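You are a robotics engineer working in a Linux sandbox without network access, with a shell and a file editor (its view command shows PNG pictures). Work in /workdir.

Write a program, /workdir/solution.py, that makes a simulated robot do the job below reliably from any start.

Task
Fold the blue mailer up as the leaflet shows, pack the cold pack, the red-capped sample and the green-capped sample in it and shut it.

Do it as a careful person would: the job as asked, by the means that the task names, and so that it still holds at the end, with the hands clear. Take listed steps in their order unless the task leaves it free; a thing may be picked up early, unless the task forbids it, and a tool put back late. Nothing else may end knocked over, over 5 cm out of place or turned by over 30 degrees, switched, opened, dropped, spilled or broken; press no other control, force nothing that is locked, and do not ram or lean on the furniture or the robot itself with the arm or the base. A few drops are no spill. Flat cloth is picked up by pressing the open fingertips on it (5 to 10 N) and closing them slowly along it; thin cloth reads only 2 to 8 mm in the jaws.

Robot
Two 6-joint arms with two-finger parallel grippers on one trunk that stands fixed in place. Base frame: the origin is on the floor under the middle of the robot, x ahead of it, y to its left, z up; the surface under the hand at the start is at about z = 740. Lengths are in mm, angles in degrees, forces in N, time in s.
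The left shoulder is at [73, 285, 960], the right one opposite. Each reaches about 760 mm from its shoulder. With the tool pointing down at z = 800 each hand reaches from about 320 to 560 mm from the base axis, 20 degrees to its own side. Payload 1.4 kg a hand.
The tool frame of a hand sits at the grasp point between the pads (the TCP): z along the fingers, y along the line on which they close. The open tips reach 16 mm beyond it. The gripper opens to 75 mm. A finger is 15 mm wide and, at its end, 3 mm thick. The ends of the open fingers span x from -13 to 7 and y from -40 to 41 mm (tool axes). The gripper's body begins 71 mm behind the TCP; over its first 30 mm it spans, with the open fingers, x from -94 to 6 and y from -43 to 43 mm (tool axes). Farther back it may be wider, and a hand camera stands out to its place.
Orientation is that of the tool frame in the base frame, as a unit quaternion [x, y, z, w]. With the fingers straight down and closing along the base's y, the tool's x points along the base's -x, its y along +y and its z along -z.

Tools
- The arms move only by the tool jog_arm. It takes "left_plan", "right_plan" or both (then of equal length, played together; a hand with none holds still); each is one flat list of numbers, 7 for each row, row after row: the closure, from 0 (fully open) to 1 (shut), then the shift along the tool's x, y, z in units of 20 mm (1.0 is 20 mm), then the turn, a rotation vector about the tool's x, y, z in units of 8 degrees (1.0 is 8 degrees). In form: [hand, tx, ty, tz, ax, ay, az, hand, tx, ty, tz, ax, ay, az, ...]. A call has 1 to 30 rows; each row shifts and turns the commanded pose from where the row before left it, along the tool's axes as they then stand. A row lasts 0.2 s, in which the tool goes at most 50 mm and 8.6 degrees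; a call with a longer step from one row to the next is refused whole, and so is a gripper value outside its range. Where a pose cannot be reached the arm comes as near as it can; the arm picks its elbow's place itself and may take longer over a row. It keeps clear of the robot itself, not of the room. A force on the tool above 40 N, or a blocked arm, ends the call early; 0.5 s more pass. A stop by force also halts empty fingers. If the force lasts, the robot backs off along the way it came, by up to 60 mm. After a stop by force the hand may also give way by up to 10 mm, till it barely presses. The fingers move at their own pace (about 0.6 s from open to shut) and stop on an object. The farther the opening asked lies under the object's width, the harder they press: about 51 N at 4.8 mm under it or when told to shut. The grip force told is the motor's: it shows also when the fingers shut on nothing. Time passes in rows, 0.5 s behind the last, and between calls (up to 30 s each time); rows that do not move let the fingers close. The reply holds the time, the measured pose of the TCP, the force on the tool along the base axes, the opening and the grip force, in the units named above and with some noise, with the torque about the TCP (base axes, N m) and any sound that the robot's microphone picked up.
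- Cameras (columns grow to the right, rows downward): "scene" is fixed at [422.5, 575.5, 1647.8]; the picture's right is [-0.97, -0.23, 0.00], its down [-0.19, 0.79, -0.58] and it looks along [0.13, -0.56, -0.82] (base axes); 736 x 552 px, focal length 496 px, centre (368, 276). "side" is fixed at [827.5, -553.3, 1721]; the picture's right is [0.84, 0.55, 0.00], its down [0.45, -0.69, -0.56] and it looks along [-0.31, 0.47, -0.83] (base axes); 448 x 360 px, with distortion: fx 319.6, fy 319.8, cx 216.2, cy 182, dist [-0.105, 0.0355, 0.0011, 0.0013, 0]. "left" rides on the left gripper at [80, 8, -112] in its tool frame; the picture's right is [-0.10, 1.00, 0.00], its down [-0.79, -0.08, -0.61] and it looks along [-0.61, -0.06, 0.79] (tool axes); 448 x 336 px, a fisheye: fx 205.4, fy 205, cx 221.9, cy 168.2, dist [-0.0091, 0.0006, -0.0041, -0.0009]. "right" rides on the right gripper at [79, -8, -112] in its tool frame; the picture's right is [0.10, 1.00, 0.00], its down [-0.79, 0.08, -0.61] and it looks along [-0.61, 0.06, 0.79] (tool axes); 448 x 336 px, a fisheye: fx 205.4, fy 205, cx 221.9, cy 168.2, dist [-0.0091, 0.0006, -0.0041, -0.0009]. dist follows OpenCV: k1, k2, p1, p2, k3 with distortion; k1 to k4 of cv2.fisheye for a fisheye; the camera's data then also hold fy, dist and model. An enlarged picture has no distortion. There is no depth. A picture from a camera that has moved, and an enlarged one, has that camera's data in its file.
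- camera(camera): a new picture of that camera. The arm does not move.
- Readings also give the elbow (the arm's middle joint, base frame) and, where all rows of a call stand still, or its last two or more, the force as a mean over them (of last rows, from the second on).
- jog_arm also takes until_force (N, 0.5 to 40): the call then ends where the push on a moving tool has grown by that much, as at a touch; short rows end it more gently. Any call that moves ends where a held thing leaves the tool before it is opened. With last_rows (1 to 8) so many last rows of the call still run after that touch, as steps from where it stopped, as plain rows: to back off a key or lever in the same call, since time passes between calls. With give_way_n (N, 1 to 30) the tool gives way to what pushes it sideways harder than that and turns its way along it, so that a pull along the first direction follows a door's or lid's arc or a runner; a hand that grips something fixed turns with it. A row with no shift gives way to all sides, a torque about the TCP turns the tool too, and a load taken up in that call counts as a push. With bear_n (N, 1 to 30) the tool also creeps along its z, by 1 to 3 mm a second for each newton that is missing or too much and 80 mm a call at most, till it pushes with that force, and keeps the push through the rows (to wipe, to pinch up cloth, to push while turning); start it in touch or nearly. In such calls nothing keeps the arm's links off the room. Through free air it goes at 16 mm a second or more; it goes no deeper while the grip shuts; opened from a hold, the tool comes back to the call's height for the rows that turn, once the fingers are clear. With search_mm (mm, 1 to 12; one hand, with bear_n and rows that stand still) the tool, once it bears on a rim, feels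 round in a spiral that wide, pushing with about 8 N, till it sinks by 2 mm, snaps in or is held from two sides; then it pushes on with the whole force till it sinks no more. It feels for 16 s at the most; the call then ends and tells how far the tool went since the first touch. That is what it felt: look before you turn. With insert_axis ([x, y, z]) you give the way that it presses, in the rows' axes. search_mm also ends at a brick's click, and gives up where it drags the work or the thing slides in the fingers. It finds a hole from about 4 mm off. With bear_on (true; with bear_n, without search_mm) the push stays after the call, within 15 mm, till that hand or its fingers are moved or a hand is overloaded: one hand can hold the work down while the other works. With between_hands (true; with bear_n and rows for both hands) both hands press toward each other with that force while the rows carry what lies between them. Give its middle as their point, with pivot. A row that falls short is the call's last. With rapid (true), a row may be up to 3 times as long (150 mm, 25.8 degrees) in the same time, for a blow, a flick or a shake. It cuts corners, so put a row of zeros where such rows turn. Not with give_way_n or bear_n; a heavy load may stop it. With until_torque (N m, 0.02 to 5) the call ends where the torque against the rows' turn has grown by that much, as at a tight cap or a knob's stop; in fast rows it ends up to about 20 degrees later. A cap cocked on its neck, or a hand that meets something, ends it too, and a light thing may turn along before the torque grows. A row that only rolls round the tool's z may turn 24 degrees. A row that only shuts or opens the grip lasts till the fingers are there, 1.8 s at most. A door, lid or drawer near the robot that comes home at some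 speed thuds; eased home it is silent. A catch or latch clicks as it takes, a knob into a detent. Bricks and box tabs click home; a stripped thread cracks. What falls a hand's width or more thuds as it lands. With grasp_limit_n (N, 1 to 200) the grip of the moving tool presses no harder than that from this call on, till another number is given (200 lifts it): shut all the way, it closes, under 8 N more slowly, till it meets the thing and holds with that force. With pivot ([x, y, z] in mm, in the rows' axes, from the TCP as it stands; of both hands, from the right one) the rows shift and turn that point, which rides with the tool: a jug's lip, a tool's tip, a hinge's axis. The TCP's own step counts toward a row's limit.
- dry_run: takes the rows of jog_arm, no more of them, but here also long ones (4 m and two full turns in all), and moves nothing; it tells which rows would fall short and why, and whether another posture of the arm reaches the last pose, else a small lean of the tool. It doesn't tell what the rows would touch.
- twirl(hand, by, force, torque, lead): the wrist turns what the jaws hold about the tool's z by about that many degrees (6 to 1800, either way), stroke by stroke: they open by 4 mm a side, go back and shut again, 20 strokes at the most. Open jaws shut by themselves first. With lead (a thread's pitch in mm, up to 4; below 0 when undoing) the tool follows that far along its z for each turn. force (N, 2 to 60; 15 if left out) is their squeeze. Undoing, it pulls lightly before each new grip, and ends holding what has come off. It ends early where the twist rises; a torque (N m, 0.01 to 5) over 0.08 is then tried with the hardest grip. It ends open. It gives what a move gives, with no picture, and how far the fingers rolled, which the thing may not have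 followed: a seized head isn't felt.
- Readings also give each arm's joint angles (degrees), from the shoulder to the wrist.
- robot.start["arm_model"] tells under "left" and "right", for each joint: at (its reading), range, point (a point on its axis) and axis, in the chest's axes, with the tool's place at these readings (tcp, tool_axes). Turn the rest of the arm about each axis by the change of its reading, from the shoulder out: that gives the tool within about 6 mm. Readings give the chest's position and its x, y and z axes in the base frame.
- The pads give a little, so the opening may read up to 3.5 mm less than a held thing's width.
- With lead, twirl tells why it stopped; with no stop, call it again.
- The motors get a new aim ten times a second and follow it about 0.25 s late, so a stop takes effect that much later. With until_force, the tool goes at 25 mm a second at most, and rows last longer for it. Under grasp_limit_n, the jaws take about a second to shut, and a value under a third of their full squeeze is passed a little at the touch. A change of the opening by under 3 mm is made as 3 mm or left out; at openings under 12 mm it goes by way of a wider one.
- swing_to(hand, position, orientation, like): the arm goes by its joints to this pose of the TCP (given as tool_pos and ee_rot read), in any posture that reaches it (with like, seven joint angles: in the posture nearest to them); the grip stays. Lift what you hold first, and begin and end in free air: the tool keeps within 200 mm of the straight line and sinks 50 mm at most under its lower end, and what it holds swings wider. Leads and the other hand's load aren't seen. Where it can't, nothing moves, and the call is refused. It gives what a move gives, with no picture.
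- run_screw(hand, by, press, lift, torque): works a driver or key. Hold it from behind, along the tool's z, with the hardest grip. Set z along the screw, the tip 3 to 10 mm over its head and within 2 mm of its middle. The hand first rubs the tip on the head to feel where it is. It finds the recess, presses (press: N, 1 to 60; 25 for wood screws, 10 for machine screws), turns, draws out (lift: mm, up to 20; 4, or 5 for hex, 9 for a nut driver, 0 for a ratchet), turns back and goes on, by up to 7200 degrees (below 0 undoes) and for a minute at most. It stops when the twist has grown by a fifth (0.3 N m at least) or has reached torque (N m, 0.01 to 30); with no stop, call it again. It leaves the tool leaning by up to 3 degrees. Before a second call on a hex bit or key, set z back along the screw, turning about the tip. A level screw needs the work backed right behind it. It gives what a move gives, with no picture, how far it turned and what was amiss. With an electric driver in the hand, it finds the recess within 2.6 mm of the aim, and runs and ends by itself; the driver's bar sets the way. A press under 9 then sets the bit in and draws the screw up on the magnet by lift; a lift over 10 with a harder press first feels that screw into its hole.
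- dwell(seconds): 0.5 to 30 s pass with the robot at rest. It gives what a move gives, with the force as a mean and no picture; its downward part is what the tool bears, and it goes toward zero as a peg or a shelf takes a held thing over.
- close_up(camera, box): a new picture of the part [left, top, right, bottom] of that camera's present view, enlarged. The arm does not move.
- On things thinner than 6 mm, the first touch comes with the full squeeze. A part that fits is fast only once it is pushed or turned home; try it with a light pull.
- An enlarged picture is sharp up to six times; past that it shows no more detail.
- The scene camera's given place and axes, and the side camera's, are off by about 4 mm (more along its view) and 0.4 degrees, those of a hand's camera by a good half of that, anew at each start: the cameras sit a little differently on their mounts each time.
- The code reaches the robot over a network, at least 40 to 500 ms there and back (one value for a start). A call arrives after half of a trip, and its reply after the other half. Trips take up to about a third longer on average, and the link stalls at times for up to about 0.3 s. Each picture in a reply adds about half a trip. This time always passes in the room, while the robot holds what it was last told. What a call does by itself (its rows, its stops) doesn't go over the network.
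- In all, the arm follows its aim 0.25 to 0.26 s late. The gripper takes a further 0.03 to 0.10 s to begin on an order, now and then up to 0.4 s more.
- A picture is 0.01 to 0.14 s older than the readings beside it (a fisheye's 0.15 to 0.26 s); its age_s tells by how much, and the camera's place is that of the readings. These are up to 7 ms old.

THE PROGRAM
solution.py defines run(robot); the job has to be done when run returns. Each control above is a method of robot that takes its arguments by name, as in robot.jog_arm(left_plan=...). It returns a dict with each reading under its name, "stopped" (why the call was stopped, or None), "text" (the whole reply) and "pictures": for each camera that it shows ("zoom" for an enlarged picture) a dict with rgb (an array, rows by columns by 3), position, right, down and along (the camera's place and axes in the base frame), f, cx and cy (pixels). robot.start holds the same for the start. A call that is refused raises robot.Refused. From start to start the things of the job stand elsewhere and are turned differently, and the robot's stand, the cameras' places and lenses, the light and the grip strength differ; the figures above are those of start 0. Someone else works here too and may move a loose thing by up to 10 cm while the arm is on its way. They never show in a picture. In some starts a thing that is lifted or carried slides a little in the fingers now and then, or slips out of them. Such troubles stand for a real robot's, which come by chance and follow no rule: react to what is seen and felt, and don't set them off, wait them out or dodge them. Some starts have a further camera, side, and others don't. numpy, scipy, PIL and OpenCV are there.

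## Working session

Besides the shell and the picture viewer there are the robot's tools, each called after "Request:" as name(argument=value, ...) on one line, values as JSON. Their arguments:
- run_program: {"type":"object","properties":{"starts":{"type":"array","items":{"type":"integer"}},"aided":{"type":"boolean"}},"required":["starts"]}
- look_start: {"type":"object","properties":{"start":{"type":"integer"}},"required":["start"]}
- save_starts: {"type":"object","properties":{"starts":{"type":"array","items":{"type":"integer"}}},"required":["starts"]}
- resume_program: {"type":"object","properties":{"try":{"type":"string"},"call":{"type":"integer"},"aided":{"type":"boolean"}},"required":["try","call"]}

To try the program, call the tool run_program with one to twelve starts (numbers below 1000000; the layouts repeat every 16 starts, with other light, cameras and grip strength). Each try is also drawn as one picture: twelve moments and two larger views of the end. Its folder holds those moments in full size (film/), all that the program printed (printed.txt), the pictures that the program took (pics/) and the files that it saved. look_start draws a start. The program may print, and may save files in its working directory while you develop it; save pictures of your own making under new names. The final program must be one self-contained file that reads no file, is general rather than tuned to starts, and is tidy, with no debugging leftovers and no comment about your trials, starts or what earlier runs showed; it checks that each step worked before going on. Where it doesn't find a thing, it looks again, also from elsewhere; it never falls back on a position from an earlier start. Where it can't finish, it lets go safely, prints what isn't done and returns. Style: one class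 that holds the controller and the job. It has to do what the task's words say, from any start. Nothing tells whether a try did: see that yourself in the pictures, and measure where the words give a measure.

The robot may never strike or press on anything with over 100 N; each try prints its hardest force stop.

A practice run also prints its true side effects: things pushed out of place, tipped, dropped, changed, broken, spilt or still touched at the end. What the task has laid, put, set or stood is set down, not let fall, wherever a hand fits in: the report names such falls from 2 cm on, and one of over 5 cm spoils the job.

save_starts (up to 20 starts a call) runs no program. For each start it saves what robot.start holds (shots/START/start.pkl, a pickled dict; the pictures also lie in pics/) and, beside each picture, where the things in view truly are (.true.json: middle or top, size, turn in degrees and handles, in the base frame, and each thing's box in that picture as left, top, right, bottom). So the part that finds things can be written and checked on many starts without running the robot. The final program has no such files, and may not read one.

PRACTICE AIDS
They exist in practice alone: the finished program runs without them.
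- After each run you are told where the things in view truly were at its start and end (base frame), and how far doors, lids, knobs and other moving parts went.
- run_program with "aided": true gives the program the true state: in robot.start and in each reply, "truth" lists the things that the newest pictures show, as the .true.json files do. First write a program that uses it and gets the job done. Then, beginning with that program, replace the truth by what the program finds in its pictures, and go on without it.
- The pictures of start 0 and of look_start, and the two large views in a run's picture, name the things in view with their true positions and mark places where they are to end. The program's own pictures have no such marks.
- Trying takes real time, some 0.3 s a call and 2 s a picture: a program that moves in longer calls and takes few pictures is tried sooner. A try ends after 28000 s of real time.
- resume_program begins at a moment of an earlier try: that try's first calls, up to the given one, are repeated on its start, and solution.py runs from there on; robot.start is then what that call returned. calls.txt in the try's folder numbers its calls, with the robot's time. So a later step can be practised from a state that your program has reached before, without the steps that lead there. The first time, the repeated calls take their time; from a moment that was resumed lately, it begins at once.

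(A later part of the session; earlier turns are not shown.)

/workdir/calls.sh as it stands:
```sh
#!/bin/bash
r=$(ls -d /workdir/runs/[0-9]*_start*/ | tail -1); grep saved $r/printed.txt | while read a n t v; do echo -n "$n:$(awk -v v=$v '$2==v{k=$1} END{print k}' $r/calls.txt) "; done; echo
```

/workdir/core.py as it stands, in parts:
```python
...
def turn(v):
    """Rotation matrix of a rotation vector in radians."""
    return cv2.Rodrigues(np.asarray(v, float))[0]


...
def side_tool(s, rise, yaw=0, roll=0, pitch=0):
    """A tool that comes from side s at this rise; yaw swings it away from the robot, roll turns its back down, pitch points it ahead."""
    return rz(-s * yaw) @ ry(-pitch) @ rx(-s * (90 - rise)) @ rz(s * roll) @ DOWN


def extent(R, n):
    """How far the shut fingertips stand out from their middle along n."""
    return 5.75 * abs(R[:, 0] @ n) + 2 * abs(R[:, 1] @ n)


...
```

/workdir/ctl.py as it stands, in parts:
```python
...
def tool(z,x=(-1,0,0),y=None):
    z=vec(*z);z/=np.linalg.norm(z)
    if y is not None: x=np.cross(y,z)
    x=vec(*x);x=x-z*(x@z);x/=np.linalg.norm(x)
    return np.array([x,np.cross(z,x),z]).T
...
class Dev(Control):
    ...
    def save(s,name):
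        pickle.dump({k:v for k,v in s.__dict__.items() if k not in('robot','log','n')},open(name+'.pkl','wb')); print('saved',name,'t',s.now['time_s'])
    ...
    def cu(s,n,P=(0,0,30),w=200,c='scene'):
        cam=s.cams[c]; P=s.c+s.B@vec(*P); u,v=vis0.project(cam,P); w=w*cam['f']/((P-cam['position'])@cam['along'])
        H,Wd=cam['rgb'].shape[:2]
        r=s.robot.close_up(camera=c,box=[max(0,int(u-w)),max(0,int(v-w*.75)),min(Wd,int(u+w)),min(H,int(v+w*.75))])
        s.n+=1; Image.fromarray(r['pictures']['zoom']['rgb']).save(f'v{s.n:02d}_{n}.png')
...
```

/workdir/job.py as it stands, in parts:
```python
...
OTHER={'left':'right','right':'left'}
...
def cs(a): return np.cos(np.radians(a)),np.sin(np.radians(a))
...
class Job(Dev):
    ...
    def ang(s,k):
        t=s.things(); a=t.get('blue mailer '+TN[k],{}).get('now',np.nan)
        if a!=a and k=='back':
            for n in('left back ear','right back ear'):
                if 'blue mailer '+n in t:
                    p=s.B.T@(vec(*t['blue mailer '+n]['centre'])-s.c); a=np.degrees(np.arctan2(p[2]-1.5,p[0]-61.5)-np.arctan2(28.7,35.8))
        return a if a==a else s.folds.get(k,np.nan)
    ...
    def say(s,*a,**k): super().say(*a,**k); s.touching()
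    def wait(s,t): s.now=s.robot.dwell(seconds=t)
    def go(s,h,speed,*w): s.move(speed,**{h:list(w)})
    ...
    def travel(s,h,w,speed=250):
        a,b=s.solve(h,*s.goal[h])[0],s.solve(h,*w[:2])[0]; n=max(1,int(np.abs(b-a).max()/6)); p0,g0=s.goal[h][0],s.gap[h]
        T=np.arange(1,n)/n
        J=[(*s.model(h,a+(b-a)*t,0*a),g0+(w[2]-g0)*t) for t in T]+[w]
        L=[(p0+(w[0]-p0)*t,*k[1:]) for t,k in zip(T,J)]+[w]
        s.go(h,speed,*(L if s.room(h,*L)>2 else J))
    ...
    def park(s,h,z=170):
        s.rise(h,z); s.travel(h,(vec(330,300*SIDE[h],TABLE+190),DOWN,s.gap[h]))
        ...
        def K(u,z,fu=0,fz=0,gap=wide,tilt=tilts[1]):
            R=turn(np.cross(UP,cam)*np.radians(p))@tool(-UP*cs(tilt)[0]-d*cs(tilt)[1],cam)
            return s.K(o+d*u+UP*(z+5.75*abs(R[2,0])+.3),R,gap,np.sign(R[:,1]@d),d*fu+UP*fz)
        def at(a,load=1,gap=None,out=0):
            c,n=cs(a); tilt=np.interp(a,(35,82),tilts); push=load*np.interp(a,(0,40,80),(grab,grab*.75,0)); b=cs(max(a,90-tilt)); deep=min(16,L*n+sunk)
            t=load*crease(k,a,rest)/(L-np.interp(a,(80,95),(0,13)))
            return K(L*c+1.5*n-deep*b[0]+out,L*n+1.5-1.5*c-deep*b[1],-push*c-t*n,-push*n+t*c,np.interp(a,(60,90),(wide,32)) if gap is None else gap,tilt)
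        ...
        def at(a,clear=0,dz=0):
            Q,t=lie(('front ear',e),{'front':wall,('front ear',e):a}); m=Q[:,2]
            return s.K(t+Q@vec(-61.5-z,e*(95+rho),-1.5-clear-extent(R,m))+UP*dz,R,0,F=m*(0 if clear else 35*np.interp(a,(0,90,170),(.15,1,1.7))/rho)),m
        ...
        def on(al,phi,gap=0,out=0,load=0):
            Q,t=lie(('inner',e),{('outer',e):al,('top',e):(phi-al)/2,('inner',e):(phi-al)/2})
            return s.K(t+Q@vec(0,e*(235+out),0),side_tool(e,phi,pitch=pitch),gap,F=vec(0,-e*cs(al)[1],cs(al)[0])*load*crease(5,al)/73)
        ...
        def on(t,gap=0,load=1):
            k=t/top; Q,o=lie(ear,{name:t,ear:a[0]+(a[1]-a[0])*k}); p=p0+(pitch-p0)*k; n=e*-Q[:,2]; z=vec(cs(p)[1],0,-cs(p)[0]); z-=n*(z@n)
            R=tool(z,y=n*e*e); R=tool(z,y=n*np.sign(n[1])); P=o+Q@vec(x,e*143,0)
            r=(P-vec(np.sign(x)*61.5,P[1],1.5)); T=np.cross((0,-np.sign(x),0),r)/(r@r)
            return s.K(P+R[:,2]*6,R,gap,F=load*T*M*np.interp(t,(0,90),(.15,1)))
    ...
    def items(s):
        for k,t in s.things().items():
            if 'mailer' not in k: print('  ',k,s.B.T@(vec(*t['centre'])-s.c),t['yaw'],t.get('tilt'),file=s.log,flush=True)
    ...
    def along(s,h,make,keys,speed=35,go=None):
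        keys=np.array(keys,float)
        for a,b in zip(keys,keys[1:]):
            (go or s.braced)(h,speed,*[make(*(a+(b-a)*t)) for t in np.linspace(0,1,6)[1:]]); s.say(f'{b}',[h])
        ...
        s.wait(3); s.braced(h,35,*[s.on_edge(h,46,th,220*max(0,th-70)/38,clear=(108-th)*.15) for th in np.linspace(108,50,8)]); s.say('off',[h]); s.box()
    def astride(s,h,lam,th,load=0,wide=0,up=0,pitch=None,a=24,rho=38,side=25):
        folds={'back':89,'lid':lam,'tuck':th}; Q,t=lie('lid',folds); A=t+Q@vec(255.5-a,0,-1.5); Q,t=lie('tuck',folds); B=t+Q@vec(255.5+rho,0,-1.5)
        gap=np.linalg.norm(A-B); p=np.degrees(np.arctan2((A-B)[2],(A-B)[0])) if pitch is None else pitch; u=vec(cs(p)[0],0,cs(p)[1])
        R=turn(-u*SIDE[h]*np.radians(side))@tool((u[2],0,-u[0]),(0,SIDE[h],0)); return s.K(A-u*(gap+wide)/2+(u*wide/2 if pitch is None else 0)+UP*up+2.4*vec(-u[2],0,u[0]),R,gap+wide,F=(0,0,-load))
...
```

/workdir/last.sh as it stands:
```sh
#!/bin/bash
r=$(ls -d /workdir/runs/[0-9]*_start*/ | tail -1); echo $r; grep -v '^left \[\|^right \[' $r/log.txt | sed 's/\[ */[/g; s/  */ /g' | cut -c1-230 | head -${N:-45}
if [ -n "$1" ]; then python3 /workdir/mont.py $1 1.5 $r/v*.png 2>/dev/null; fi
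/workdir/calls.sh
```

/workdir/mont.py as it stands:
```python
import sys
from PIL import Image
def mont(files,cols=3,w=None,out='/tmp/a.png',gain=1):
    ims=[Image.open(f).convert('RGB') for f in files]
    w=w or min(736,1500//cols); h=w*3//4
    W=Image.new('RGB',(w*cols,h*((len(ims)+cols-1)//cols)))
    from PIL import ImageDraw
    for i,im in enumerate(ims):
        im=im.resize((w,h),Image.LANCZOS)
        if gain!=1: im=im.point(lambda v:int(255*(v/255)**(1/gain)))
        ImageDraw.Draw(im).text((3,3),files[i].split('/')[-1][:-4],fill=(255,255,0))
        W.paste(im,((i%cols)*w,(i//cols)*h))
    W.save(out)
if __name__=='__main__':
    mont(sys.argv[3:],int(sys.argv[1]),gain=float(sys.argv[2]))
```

```bash
cd /workdir
python3 - <<'E'
t=open('job.py').read()
i=t.index("    def astride(")
t=t[:i]+'''    def astride(s,h,lam,th,pitch,Mt=0,Ml=0,wide=75,up=0,rho=38,side=32,y=50):
        folds={'back':89,'lid':lam,'tuck':th}; L,o=lie('lid',folds); Q,t=lie('tuck',folds); B=t+Q@vec(255.5+rho,-SIDE[h]*y,-1.5); u=vec(cs(pitch)[0],0,cs(pitch)[1])
        gap=min(75,wide+(1.5+(B-o)@L[:,2])/-(u@L[:,2]))
        R=turn(-u*SIDE[h]*np.radians(side))@tool((u[2],0,-u[0]),(0,SIDE[h],0))
        return s.K(B+u*gap/2+(up+3)*vec(-u[2],0,u[0]),R,gap,F=Q[:,2]*Mt/rho+L[:,2]*Ml/97)
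    def on_lid(s,h,lam,F,pitch,gap,up=0,side=32,y=50):
        L,o=lie('lid',{'back':89,'lid':lam}); u=vec(cs(pitch)[0],0,cs(pitch)[1]); R=turn(-u*SIDE[h]*np.radians(side))@tool((u[2],0,-u[0]),(0,SIDE[h],0))
        return s.K(o+L@vec(255.5-24,-SIDE[h]*y,-1.5)-u*gap/2+3*vec(-u[2],0,u[0])+UP*up,R,gap,F=L[:,2]*F)
    def vee(s,h):
        lam,th=s.ang('lid'),s.ang('tuck'); on=lambda *k:s.astride(h,*k)
        s.travel(h,on(lam,th,20,0,0,75,40)); s.go(h,60,on(lam,th,20,0,0,75,8))
        s.along(h,on,[(lam,th,20,0,0,75),(lam,th+3,20,60,0,75),(lam+1,85,22,130,0,75),(lam+1,100,25,165,0,60),(lam+1,113,30,200,0,20),(lam+1,113,30,200,0,0),(lam+6,113,35,200,350,0),(60,113,42,200,450,0),(68,112,48,190,500,0)]); s.cu('in',(-40,0,90),100); s.save('o')
        gap=s.gap[h]; s.along(h,lambda *k:s.on_lid(h,*k),[(68,5,48,gap),(69,5,35,gap+14),(70,5,20,72),(78,6,20,72)])
        o=OTHER[h]; p,R=s.goal[o]; s.go(o,40,(p,R,0),(p+vec(0,25,20),R,0)); s.go(o,150,(p+vec(0,200,60),R,0)); s.lean=vec(0,0)
        s.along(h,lambda *k:s.on_lid(h,*k),[(78,6,20,72),(90,9,20,72),(90,16,20,72)],go=s.go); s.wait(8); s.say('held',[h]); s.cu('shut',(-40,0,90),100)
        s.go(h,30,s.on_lid(h,90,0,20,72),s.on_lid(h,90,0,20,72,50)); s.say('off',[h])
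'''
open('job.py','w').write(t)
E
cat > solution.py <<'E'
import sys; sys.path.insert(0,'/workdir')
from job import *
def run(robot):
    s=Job(robot,load='/workdir/runs/080_start6/m.pkl'); K=s.K; h='right'; o='left'
    try:
        R=side_tool(1,40,pitch=10); z=76+extent(R,UP); at=lambda y,dz,F=0:s.K((44,y,z+dz),R,F=(0,0,-F))
        s.go(o,40,(*s.goal[o],0),at(96,10),at(93,0),at(93,0,16)); s.lean=vec(0,0)
        p,R=s.goal[h]; s.go(h,100,(p+vec(-10,-20,60),R,0))
        s.vee(h); s.park(h); s.wait(20); s.say('end',[]); s.cu('end',(0,0,60),150)
    except Trouble as e: print(e)
E
```

```text
(no output)
```

Request:
resume_program(try="080_start6", call=329, aided=true)

```text
start 6: the program ran to its end; ended at 822 s after 27 calls; force stops 0; side effects: none; picture: runs/084_start6/film.png
truly, at the start (base frame, mm): blue mailer middle [399.0, 61.0, 741.0], turned -90.0 degrees; cold pack middle [406.0, 515.0, 748.0], turned 102.0 degrees; blue mailer inside top [403.0, 61.0, 743.0], turned -90.0 degrees; red-capped sample middle [334.0, -288.0, 748.0], turned -31.0 degrees; green-capped sample middle [502.0, -273.0, 748.0], turned -165.0 degrees; blue mailer left front ear middle [302.0, 184.0, 741.0], turned to -0.0 degrees (shut 90.0, open 0.0); blue mailer right front ear middle [302.0, -62.0, 741.0], turned to -0.0 degrees (shut 90.0, open 0.0); blue mailer front wall middle [301.0, 61.0, 741.0], turned to 0.0 degrees (shut 90.0, open 0.0); blue mailer left outer wall middle [399.0, 196.0, 741.0], turned to 0.0 degrees (shut 90.0, open 0.0); blue mailer left wall top middle [399.0, 236.0, 741.0], turned to 0.0 degrees (shut 90.0, open 0.0); blue mailer right outer wall middle [399.0, -74.0, 741.0], turned to 0.0 degrees (shut 90.0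, open 0.0); blue mailer right wall top middle [399.0, -114.0, 741.0], turned to 0.0 degrees (shut 90.0, open 0.0); blue mailer left inner wall middle [399.0, 275.0, 741.0], turned to 0.0 degrees (shut 90.0, open 0.0); blue mailer right inner wall middle [399.0, -153.0, 741.0], turned to 0.0 degrees (shut 90.0, open 0.0); blue mailer left back ear middle [496.0, 184.0, 741.0], turned to 0.0 degrees (shut 90.0, open 0.0); blue mailer back wall middle [497.0, 61.0, 741.0], turned to -0.0 degrees (shut 90.0, open 0.0)
truly, at the end (base frame, mm): blue mailer middle [434.0, 2.0, 741.0], turned -92.0 degrees; red-capped sample middle [437.0, -51.0, 751.0], turned -2.0 degrees; green-capped sample middle [436.0, -2.0, 751.0], turned 178.0 degrees; blue mailer left wall top middle [437.0, 97.0, 814.0], turned to 94.5 degrees (shut 90.0, open 0.0); blue mailer left outer wall middle [438.0, 100.0, 778.0], turned to 89.7 degrees (shut 90.0, open 0.0); blue mailer left inner wall middle [437.0, 94.0, 778.0], turned to 85.7 degrees (shut 90.0, open 0.0); blue mailer left lid wing middle [439.0, 89.0, 785.0], turned to 88.4 degrees (shut 90.0, open 0.0); blue mailer left front ear middle [403.0, 98.0, 777.0], turned to 89.6 degrees (shut 90.0, open 0.0); blue mailer right wall top middle [431.0, -93.0, 815.0], turned to 86.1 degrees (shut 90.0, open 0.0); blue mailer right outer wall middle [431.0, -97.0, 778.0], turned to 89.6 degrees (shut 90.0, open 0.0); blue mailer right inner wall middle [431.0, -90.0, 779.0], turned to 93.4 degrees (shut 90.0, open 0.0); blue mailer right lid wing middle [433.0, -86.0, 785.0], turned to 89.1 degrees (shut 90.0, open 0.0); blue mailer lid middle [435.0, 2.0, 812.0], turned to 91.5 degrees (shut 90.0, open 0.0); blue mailer back wall middle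 [495.0, 0.0, 778.0], turned to 90.7 degrees (shut 90.0, open 0.0); blue mailer tuck flap middle [375.0, 4.0, 777.0], turned to 88.1 degrees (shut 90.0, open 0.0); blue mailer front wall middle [372.0, 4.0, 778.0], turned to 89.4 degrees (shut 90.0, open 0.0)
truly, parts that move: blue mailer left front ear turns from 90 (shut) to 0 (open) degrees: -0 at the start, -0 to 89.6 on the way, 89.6 at the end; blue mailer right front ear turns from 90 (shut) to 0 (open) degrees: -0 at the start, -0 to -0 on the way, -0 at the end; blue mailer front wall turns from 90 (shut) to 0 (open) degrees: 0 at the start, 0 to 89.6 on the way, 89.4 at the end; blue mailer left outer wall turns from 90 (shut) to 0 (open) degrees: 0 at the start, 0 to 90.3 on the way, 89.7 at the end; blue mailer left wall top turns from 90 (shut) to 0 (open) degrees: 0 at the start, 0 to 94.7 on the way, 94.5 at the end; blue mailer right outer wall turns from 90 (shut) to 0 (open) degrees: 0 at the start, 0 to 89.6 on the way, 89.6 at the end; blue mailer right wall top turns from 90 (shut) to 0 (open) degrees: 0 at the start, 0 to 86.8 on the way, 86.1 at the end; blue mailer left inner wall turns from 90 (shut) to 0 (open) degrees: 0 at the start, 0 to 86.2 on the way, 85.7 at the end
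saved o t 765.2
```

```bash
cd /workdir; ./last.sh 3
```

```text
/workdir/runs/084_start6/
752 [46.6 66. 20. 60. 0. 75. ] r[-25.6 45.3 157.2] e[-0.4 -4.6 -5. ] F[1.6 0.8 -3.5] tuck=68 box[431 -1 741] -2 t0
754 [47.6 85. 22. 130. 0. 75. ] r[-19.3 44.4 144.1] e[1.4 -5.7 -6.3] F[3.9 1.6 -5.6] tuck=88 box[431 -1 741] -2 t0
756 [47.6 100. 25. 165. 0. 60. ] r[-11.5 44.1 138.6] e[2.9 -6. -6.7] F[4.2 0.5 -3.7] tuck=103 box[431 -1 741] -2 t0
758 [47.6 113. 30. 200. 0. 20. ] r[-8.2 42.7 140. ] e[7.4 -7.6 0.2] F[2.4 -0.5 1.4] tuck=114 box[431 -1 741] -2 t0
760 [47.6 113. 30. 200. 0. 0. ] r[-11.4 42.9 139.8] e[12.9 -7.6 5. ] F[0.4 -1.3 2.6] B=88 lid=44 tuck=118 box[431 -1 741] -2 t0
 near right {'lid/fing': 5}
762 [52.6 113. 35. 200. 350. 0. ] r[-28.3 41.9 118.9] e[1. -8.1 -8.1] F[1.3 -0.3 -2. ] lid=57 tuck=110 box[431 -1 741] -2 t0
763 [60. 113. 42. 200. 450. 0.] r[-37.8 41.4 101.5] e[-2.8 -8.5 -13.1] F[-0.7 -2.1 0.9] B=90 lid=66 tuck=106 box[431 -1 741] -2 t0
765 [68. 112. 48. 190. 500. 0.] r[-42.2 41.3 88.1] e[-2.7 -8.6 -12.3] F[-0.3 -1.6 0.3] lt=94 lid=74 tuck=104 rw=89 box[431 -1 741] -2 t0
768 [69. 5. 35. 53.4] r[-62.5 38.5 80.1] e[-12.6 -11.2 -19.2] F[-3.2 -1.2 0. ] lid=78 tuck=99 box[431 -1 741] -2 t0
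770 [70. 5. 20. 72.] r[-78.1 35.3 80.9] e[-16.4 -14.2 -20.3] F[-1.6 -0.1 -1. ] lid=81 tuck=98 box[431 -1 741] -2 t0
771 [78. 6. 20. 72.] r[-80.5 33.1 66.1] e[-14.8 -16.4 -22.2] F[-0.4 1.1 -5.2] ri=93 lid=89 tuck=91 box[431 -1 741] -2 t0
778 [90. 9. 20. 72.] r[-78.2 32.8 58.4] e[-9.7 -16.9 -9.8] F[2.5 3.7 -14.5] lid=92 tuck=88 box[433 1 741] -2 t0
780 [90. 16. 20. 72.] r[-77.8 29.8 56.3] e[-9.4 -19.9 -11.9] F[1.1 2.8 -20.7] box[433 1 741] -2 t0
789 held r[-77.7 29.9 56.3] e[-9.3 -19.8 -11.9] F[1. 2.6 -20.4] box[433 1 741] -2 t0
794 off r[-68.4 46.9 117.1] e[0.5 -3.2 -1.1] F[-2.2 -2.2 5.1] box[434 2 741] -2 t0
822 end box[434 2 741] -2 t0
o:341 
```

View /tmp/a.png

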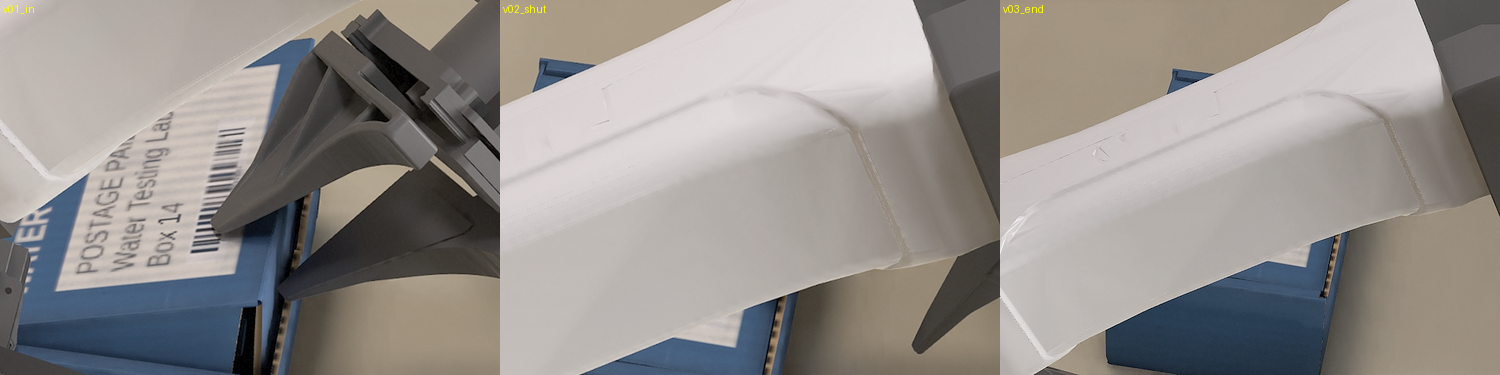

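```bash
cd /workdir; cat runs/045_start6/solution.py 2>/dev/null; ls runs/045_start6 | head -20; for r in 037 050 053 056 060 068 069; do echo "== $r"; cat runs/${r}_start6/solution.py | tail -n +4; done
```

```text
import sys; sys.path.insert(0,'/workdir')
from job import *
def run(robot):
    s=Job(robot,load='/workdir/runs/039_start6/s2.pkl'); K=s.K; h='left'
    try:
        def at(a,clear=0,F=1):
            Q,t=lie(('front ear',1),{'front':23,('front ear',1):a})
            return K(t+Q@vec(-95,140,1.5+clear)+UP*1.5,DOWN,0,F=-Q[:,2]*F*(clear==0)*.6)
        s.travel(h,at(47,50)); s.go(h,80,at(47,10))
        for a,t in ((20,3),(0,.5),(0,3),(-4,8)):
            s.go(h,50,at(47,0,0),at(a)); s.say(f'at {a}',[h]); s.wait(t); s.say(f'{t}s',[h]); s.go(h,60,at(47,10)); s.say('free',[]); s.wait(2); s.say('free',[])
        s.rise(h,120); s.save('s3')
    except Trouble as e: print(e)
calls.txt
film
film.png
log.txt
printed.txt
s3.pkl
solution.py
== 037
    s=Job(robot); s.oldcal('005_start6'); K=s.K
    try:
        s.travel('left',K((-60,260,150),DOWN,75))
        s.hold('right',-40,-45,18); s.save('s0')
        s.pry('left',(-82,95),(0,1),57.4,35,82); s.save('s1')
        on=s.lift('left','front',75,0,-98,a=(82,75)); s.cu('up'); s.go('left',40,on(60),on(48,0,0)); s.move(60,200,left=[on(48,30,0)]); s.wait(.5); s.rise('left',130); s.say('done',[]); s.cu('done'); s.save('s2')
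    except Trouble as e: print(e)
== 050
    s=Job(robot,load='/workdir/runs/045_start6/s3.pkl'); K=s.K
    try:
        s.rise('right',30); s.hold('right',20,-84,15,rise=58,roll=10,high=30); s.save('s')
        s.wall('left',17); s.save('s3')
        s.ear('left'); s.cu('done'); s.save('s4')
    except Trouble as e: print(e)
== 053
    s=Job(robot,load='/workdir/runs/052_start6/a.pkl'); K=s.K
    try:
        s.park('right'); s.hold('left',78,62,15,rise=65); s.flip('right'); s.box(); s.save('b')
        s.rise('left',30); s.hold('left',0,62,15,rise=65,high=30); s.ear('right',wall=75); s.box(); s.save('c')
        s.strip('right'); s.cu('done'); s.save('d')
    except Trouble as e: print(e)
== 056
    s=Job(robot,load='/workdir/runs/053_start6/c.pkl'); K=s.K
    try:
        s.rise('left',30); s.hold('left',0,10,16,rise=82,high=30)
        s.strip('right'); s.box(); s.rise('right',170); s.rise('left',30); s.hold('left',20,55,12,rise=72,high=30); s.nudge('right'); s.park('left')
        s.hold('right',0,-10,16,rise=82); s.strip('left'); s.rise('left',170); s.park('right'); s.box(); s.cu('done'); s.save('d')
        s.back('left'); s.cu('back'); s.save('e')
    except Trouble as e: print(e)
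== 060
    s=Job(robot,load='/workdir/runs/056_start6/d.pkl'); K=s.K
    try:
        s.back('left'); s.cu('back'); s.save('e')
        s.curl('right',41,13); s.save('f')
    except Trouble as e: print(e)
== 068
    s=Job(robot,load='/workdir/runs/067_start6/g.pkl'); K=s.K
    try:
        s.move(30,25,right=[(*s.goal['right'],0)]); s.say('clamped')
        s.curl('left',41,13); s.save('h'); s.cu('box'); s.snap('hand','left')
        s.move(40,**{h:[(*s.goal[h],30)] for h in HANDS}); s.say('open')
        s.move(100,**{h:[(s.goal[h][0]-s.goal[h][1][:,2]*110,s.goal[h][1],30)] for h in HANDS}); s.say('out')
        for h in HANDS: s.park(h)
        s.box(); s.say('parked'); s.save('i'); s.cu('box',w=260); s.cu('box',w=260,c='side') if 'side' in s.cams else 0
    except Trouble as e: print(e)
== 069
    s=Job(robot,load='/workdir/runs/068_start6/i.pkl'); K=s.K
    try:
        s.pack('left',vec(406,515,740),102,52,49.5,8); s.park('left'); s.box()
        s.pack('right',vec(334,-288,740),-31,46,-53,-8); s.box()
        s.pack('right',vec(502,-273,740),-165,46,-3,0); s.park('right'); s.box()
        s.save('j'); s.cu('box',w=200,c='side'); s.cu('box',w=200)
    except Trouble as e: print(e)
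```

```bash
cd /workdir; cat runs/005_start6/solution.py | head -60; python3 - <<'E'
import pickle,numpy as np,json,glob
np.set_printoptions(precision=0,suppress=True,linewidth=200)
for i in range(16):
    s=pickle.load(open(f'shots/{i}/start.pkl','rb')); c=s['pictures']['scene']
    print(i,np.array(s['chest position']),np.array(s['left_tool_pos']),np.array(s['right_tool_pos']),np.array(c['position']),round(c['f']),c.get('model'),c['rgb'].shape[:2],'side' in s['pictures'],s['pictures']['left']['rgb'].shape[:2],round(s['pictures']['left']['f']),s['pictures']['left'].get('model'))
print(s.keys()); print({k:v for k,v in s['pictures']['left'].items() if k!='rgb'})
E
nproc; free -g | head -2
```

```text
import numpy as np
from scipy.spatial.transform import Rotation as Rot
np.set_printoptions(precision=1, suppress=True, linewidth=200)
def rv(v):
    v=np.asarray(v,float); a=np.sqrt(v@v)
    if a<1e-12: return np.eye(3)
    x,y,z=v/a; K=np.array([[0,-z,y],[z,0,-x],[-y,x,0]])
    return np.eye(3)+np.sin(a)*K+(1-np.cos(a))*K@K
def rx(a): return rv([np.radians(a),0,0])
def ry(a): return rv([0,np.radians(a),0])
def rz(a): return rv([0,0,np.radians(a)])
def logr(R): return Rot.from_matrix(R).as_rotvec()
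def A(*a): return np.array(a,float)
DOWN=np.diag([-1.,1,-1])
Q0=np.radians([0,0,90,0,90,0]); LIM=np.radians([[-148,173],[-88,118],[2,175],[-88,88],[2,178],[-118,118]])
def chain(h):
    s=1 if h=='left' else -1
    P=A([60,0,919],[80,0,960],[80,0,1224],[325,0,1284],[399,0,1284],[434.3,0,1284],[565.3,0,1240])+[0,300*s,0]
    return P,A([0,0,-s],[0,1,0],[0,1,0],[0,1,0],[0,0,s],[-s,0,0])
T0=A([0,0,1],[0,1,0],[-1,0,0])
def fk(h,q,full=False):
    P,Ax=chain(h); R=np.eye(3); p=P[0].copy(); ps=[]; ax=[]
    for i in range(6):
        ps.append(p); ax.append(R@Ax[i]); R=R@rv(Ax[i]*(q[i]-Q0[i])); p=p+R@(P[i+1]-P[i])
    if not full: return p,R@T0
    ps=np.array(ps); ax=np.array(ax)
    return p,R@T0,np.vstack([np.cross(ax,p-ps).T,ax.T]),ps
def ik(h,p,R,q=None,it=40):
    q=np.radians([0,35,80,60,90,0]) if q is None else q.copy()
    Wt=A(1,1,1,200,200,200)
    for i in range(it):
        a,B,J,_=fk(h,q,True); e=np.r_[p-a,logr(R@B.T)]*Wt
        if e@e<1e-4: break
        J=J*Wt[:,None]; d=np.linalg.solve(J.T@J+np.eye(6)*(10+.02*e@e),J.T@e)
        q=np.clip(q+d,LIM[:,0],LIM[:,1])
    return q,np.linalg.norm(e)
SH={'right front ear':'rfe','left front ear':'lfe','right back ear':'rbe','left back ear':'lbe','front wall':'F','back wall':'B','left outer wall':'lo','right outer wall':'ro','left wall top':'lt','right wall top':'rt','left inner wall':'li','right inner wall':'ri','lid':'lid','tuck flap':'tuck','left lid wing':'lw','right lid wing':'rw'}
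class Dev:
    def __init__(s,robot):
        s.r=robot; s.last=robot.start; s.cmd={}; s.grip={}; s.n=0; s.cams=dict(robot.start['pictures'])
        for h in('left','right'):
            s.cmd[h]=s.pose(h); s.grip[h]=0. if s.last[h+'_finger_gap']>70 else 1-s.last[h+'_finger_gap']/75
        if 'scene' not in s.cams: s.last=robot.camera(camera='scene'); s.cams.update(s.last['pictures'])
        s.box()
    def things(s):
        t=s.last.get('truth',[]); t=t['things'] if isinstance(t,dict) else t
        return {x['name']:x for x in t}
    def box(s):
        m=s.things().get('blue mailer')
        if m: s.c=A(m['centre'][0],m['centre'][1],740); s.B=rz(m['yaw']+90)
    def W(s,p): return s.c+s.B@np.asarray(p,float)
    def ang(s):
        t=s.things(); m=t.get('blue mailer',{})
        return ' '.join(f"{v}={t['blue mailer '+k]['now']:.0f}" for k,v in SH.items() if 'blue mailer '+k in t)+f" box {m.get('centre')} {m.get('yaw',0)+90} t{m.get('tilt')}"
    def pose(s,h):
        return np.array(s.last[h+'_tool_pos'],float),Rot.from_quat(s.last[h+'_ee_rot']).as_matrix()
    def rows(s,h,p1,R1,n,g):
        p0,R0=s.cmd[h]; w=logr(R0.T@R1)/n; d=(np.asarray(p1,float)-p0)/n; out=[]; R=R0
        for i in range(n):
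            out+=[g,*(R.T@d/20),*(np.degrees(w)/8)]; R=R@rv(w)
0 [  0.   0. 960.] [275.   1. 954.] [ 348. -306.  953.] [ 422.  576. 1648.] 496 None (552, 736) True (336, 448) 205 fisheye
1 [  0.   0. 960.] [ 290.  172. 1007.] [ 261.  -70. 1008.] [  18.  757. 1508.] 657 None (552, 736) True (336, 448) 205 fisheye
2 [ -0.   0. 960.] [ 274.   23. 1008.] [ 296. -261. 1007.] [ 224.  665. 1651.] 561 None (552, 736) True (336, 448) 205 fisheye
3 [ -0.  -0. 960.] [ 272.   44. 1008.] [ 322. -227. 1008.] [ 167.  659. 2013.] 702 None (552, 736) True (336, 448) 205 fisheye
4 [  0.  -0. 960.] [ 283.  180. 1006.] [ 267.  -49. 1008.] [ 441.  818. 1661.] 499 None (552, 736) True (336, 448) 205 fisheye
5 [  0.  -0. 960.] [ 268.   61. 1008.] [ 328. -221. 1008.] [  84. 1387. 1803.] 758 None (552, 736) True (336, 448) 205 fisheye
6 [ -0.  -0. 960.] [ 294.  158. 1008.] [ 256.  -94. 1007.] [ 347.  892. 1523.] 531 None (552, 736) True (336, 448) 205 fisheye
7 [ -0.   0. 960.] [ 262.  462. 1005.] [ 260.  -91. 1008.] [ 742.  682. 1636.] 551 None (552, 736) True (336, 448) 205 fisheye
8 [  0.   0. 960.] [ 306.  142. 1008.] [ 305. -138. 1008.] [ 651.  714. 1617.] 561 None (552, 736) True (336, 448) 205 fisheye
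9 [  0.  -0. 960.] [ 256.   92. 1028.] [ 303. -136. 1007.] [-107. 1408. 1868.] 758 None (552, 736) True (336, 448) 205 fisheye
10 [  0.  -0. 960.] [ 300.  143. 1008.] [ 302. -147. 1007.] [  60.  844. 1428.] 706 None (552, 736) True (336, 448) 205 fisheye
11 [  0.   0. 960.] [ 253.   99. 1008.] [ 286. -171. 1007.] [ 301.  719. 1653.] 516 None (552, 736) True (336, 448) 205 fisheye
12 [ -0.   0. 960.] [ 274.   28. 1009.] [ 288. -269. 1007.] [ 254.  614. 1613.] 509 None (552, 736) True (336, 448) 205 fisheye
13 [ -0.   0. 960.] [275.   8. 954.] [ 297. -259. 1010.] [ 199.  614. 1525.] 530 None (552, 736) True (336, 448) 205 fisheye
14 [ -0.  -0. 960.] [ 303.  139. 1008.] [ 260.  -90. 1008.] [ 877. -346. 1704.] 573 None (552, 736) True (336, 448) 205 fisheye
15 [  0.   0. 960.] [ 301.  150. 1008.] [ 265.  -76. 1008.] [ 127.  674. 1618.] 616 None (552, 736) True (336, 448) 205 fisheye
dict_keys(['stopped', 'text', 'time_s', 'left_tool_pos', 'left_ee_rot', 'left_force', 'left_ft_torque', 'left_finger_gap', 'left_finger_force', 'left_joint angles', 'left_elbow', 'right_tool_pos', 'right_ee_rot', 'right_force', 'right_ft_torque', 'right_finger_gap', 'right_finger_force', 'right_joint angles', 'right_elbow', 'chest position', 'chest axes', 'pictures', 'arm_model'])
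{'position': array([ 219.,  158., 1118.]), 'right': array([0., 1., 0.]), 'down': array([ 1., -0.,  1.]), 'along': array([ 1., -0., -1.]), 'f': 205.4, 'cx': 221.9, 'cy': 168.2, 'fy': 205.0, 'dist': array([-0.,  0., -0., -0.]), 'model': 'fisheye', 'age_s': 0.203}
2
               total        used        free      shared  buff/cache   available
Mem:               3           0           3           0           0           3
```

```bash
cd /workdir; cat mont.py; python3 - <<'E'
from PIL import Image
ims=[Image.open(f'shots/{i}/pics/000_scene.png').resize((490,368)) for i in (1,2,4,7,9,12,13,15,10)]
o=Image.new('RGB',(1470,1104))
for k,im in enumerate(ims): o.paste(im,(k%3*490,k//3*368))
o.save('/tmp/a.png')
E
```

```text
import sys
from PIL import Image
def mont(files,cols=3,w=None,out='/tmp/a.png',gain=1):
    ims=[Image.open(f).convert('RGB') for f in files]
    w=w or min(736,1500//cols); h=w*3//4
    W=Image.new('RGB',(w*cols,h*((len(ims)+cols-1)//cols)))
    from PIL import ImageDraw
    for i,im in enumerate(ims):
        im=im.resize((w,h),Image.LANCZOS)
        if gain!=1: im=im.point(lambda v:int(255*(v/255)**(1/gain)))
        ImageDraw.Draw(im).text((3,3),files[i].split('/')[-1][:-4],fill=(255,255,0))
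        W.paste(im,((i%cols)*w,(i//cols)*h))
    W.save(out)
if __name__=='__main__':
    mont(sys.argv[3:],int(sys.argv[1]),gain=float(sys.argv[2]))
```

View /tmp/a.png

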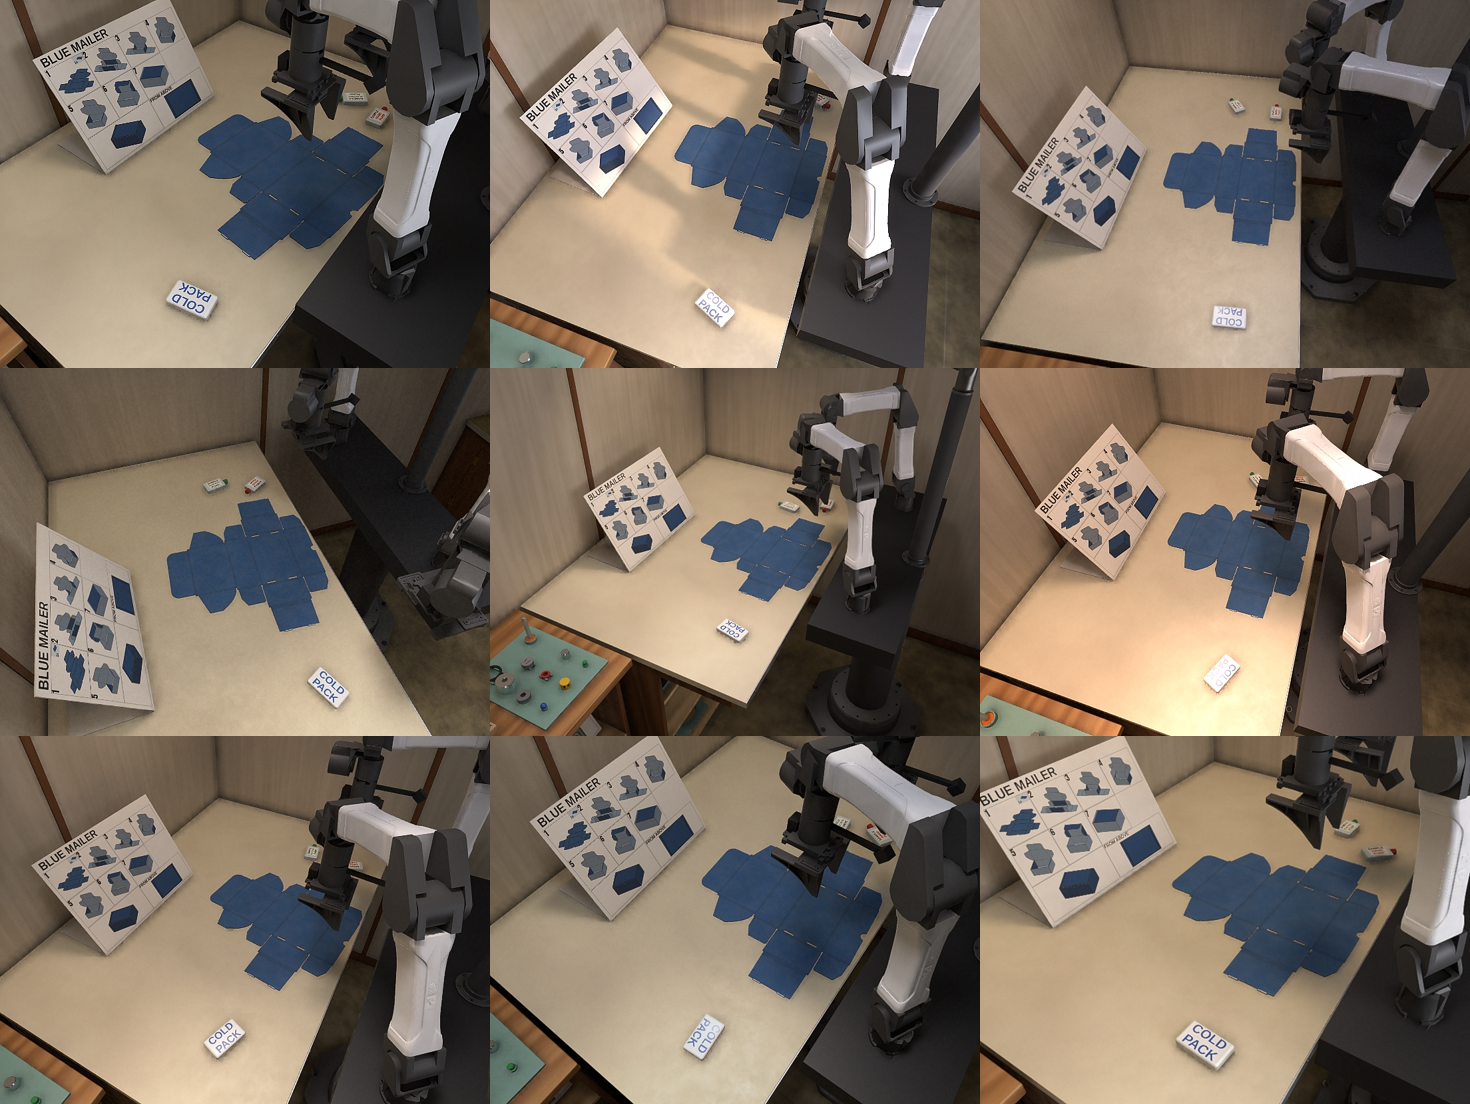

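```bash
cd /workdir; tail -n +61 runs/005_start6/solution.py | tail -32; python3 - <<'E'
from PIL import Image
ims=[Image.open(f'shots/{i}/pics/000_{h}.png').resize((373,280)) for i,h in ((1,'left'),(2,'right'),(4,'left'),(7,'right'),(9,'left'),(12,'right'),(13,'left'),(15,'right'),(10,'left'),(3,'right'),(5,'left'),(14,'right'))]
o=Image.new('RGB',(1492,840))
for k,im in enumerate(ims): o.paste(im,(k%4*373,k//4*280))
o.save('/tmp/a.png')
E
```

```text
        s.n+=1; Image.fromarray(r['pictures']['zoom']['rgb']).save(f'v{s.n:02d}_{n}.png'); s.last=r
import pickle,time
from PIL import Image
def run(robot):
    d=Dev(robot); rng=np.random.default_rng(int(d.c[0]))
    log=[]
    park={'left':A(250,420,950),'right':A(250,-420,950)}
    import io,contextlib
    with contextlib.redirect_stdout(io.StringIO()):
      d.go(left=(park['left'],DOWN),right=(park['right'],DOWN))
      for h in('left','right'):
        s=1 if h=='left' else -1
        def rec(pic=False):
            r={k:v for k,v in d.last.items() if k!='pictures'}
            e=dict(h=h,cmd=d.cmd[h],r=r)
            if pic: e['pic']=robot.camera(camera=h)['pictures'][h]
            log.append(e)
        for k in range(14):
            while 1:
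                p=d.W((rng.uniform(-100,100),s*rng.uniform(0,200),rng.uniform(60,150)))
                R=rz(rng.uniform(-80,80))@rx(rng.uniform(-30,30))@ry(rng.uniform(-30,10))@DOWN
                q=ik(h,*d.cmd[h])[0]; ok=True
                for t in np.linspace(0,1,8):
                    q,e=ik(h,d.cmd[h][0]*(1-t)+t*p,d.cmd[h][1]@rv(t*logr(d.cmd[h][1].T@R)),q)
                    ok&=e<.1 and np.all(q>LIM[:,0]+.1) and np.all(q<LIM[:,1]-.1)
                if ok: break
            d.go(**{h:(p,R)}); rec(True)
            for j in range(3):
                p=p+rng.normal(size=3)*(3,8,3)[j]
                d.go(5,**{h:(p,R)}); rec(j==1)
        d.go(**{h:(park[h],DOWN)})
    pickle.dump((robot.start,log),open('log.pkl','wb'))
```

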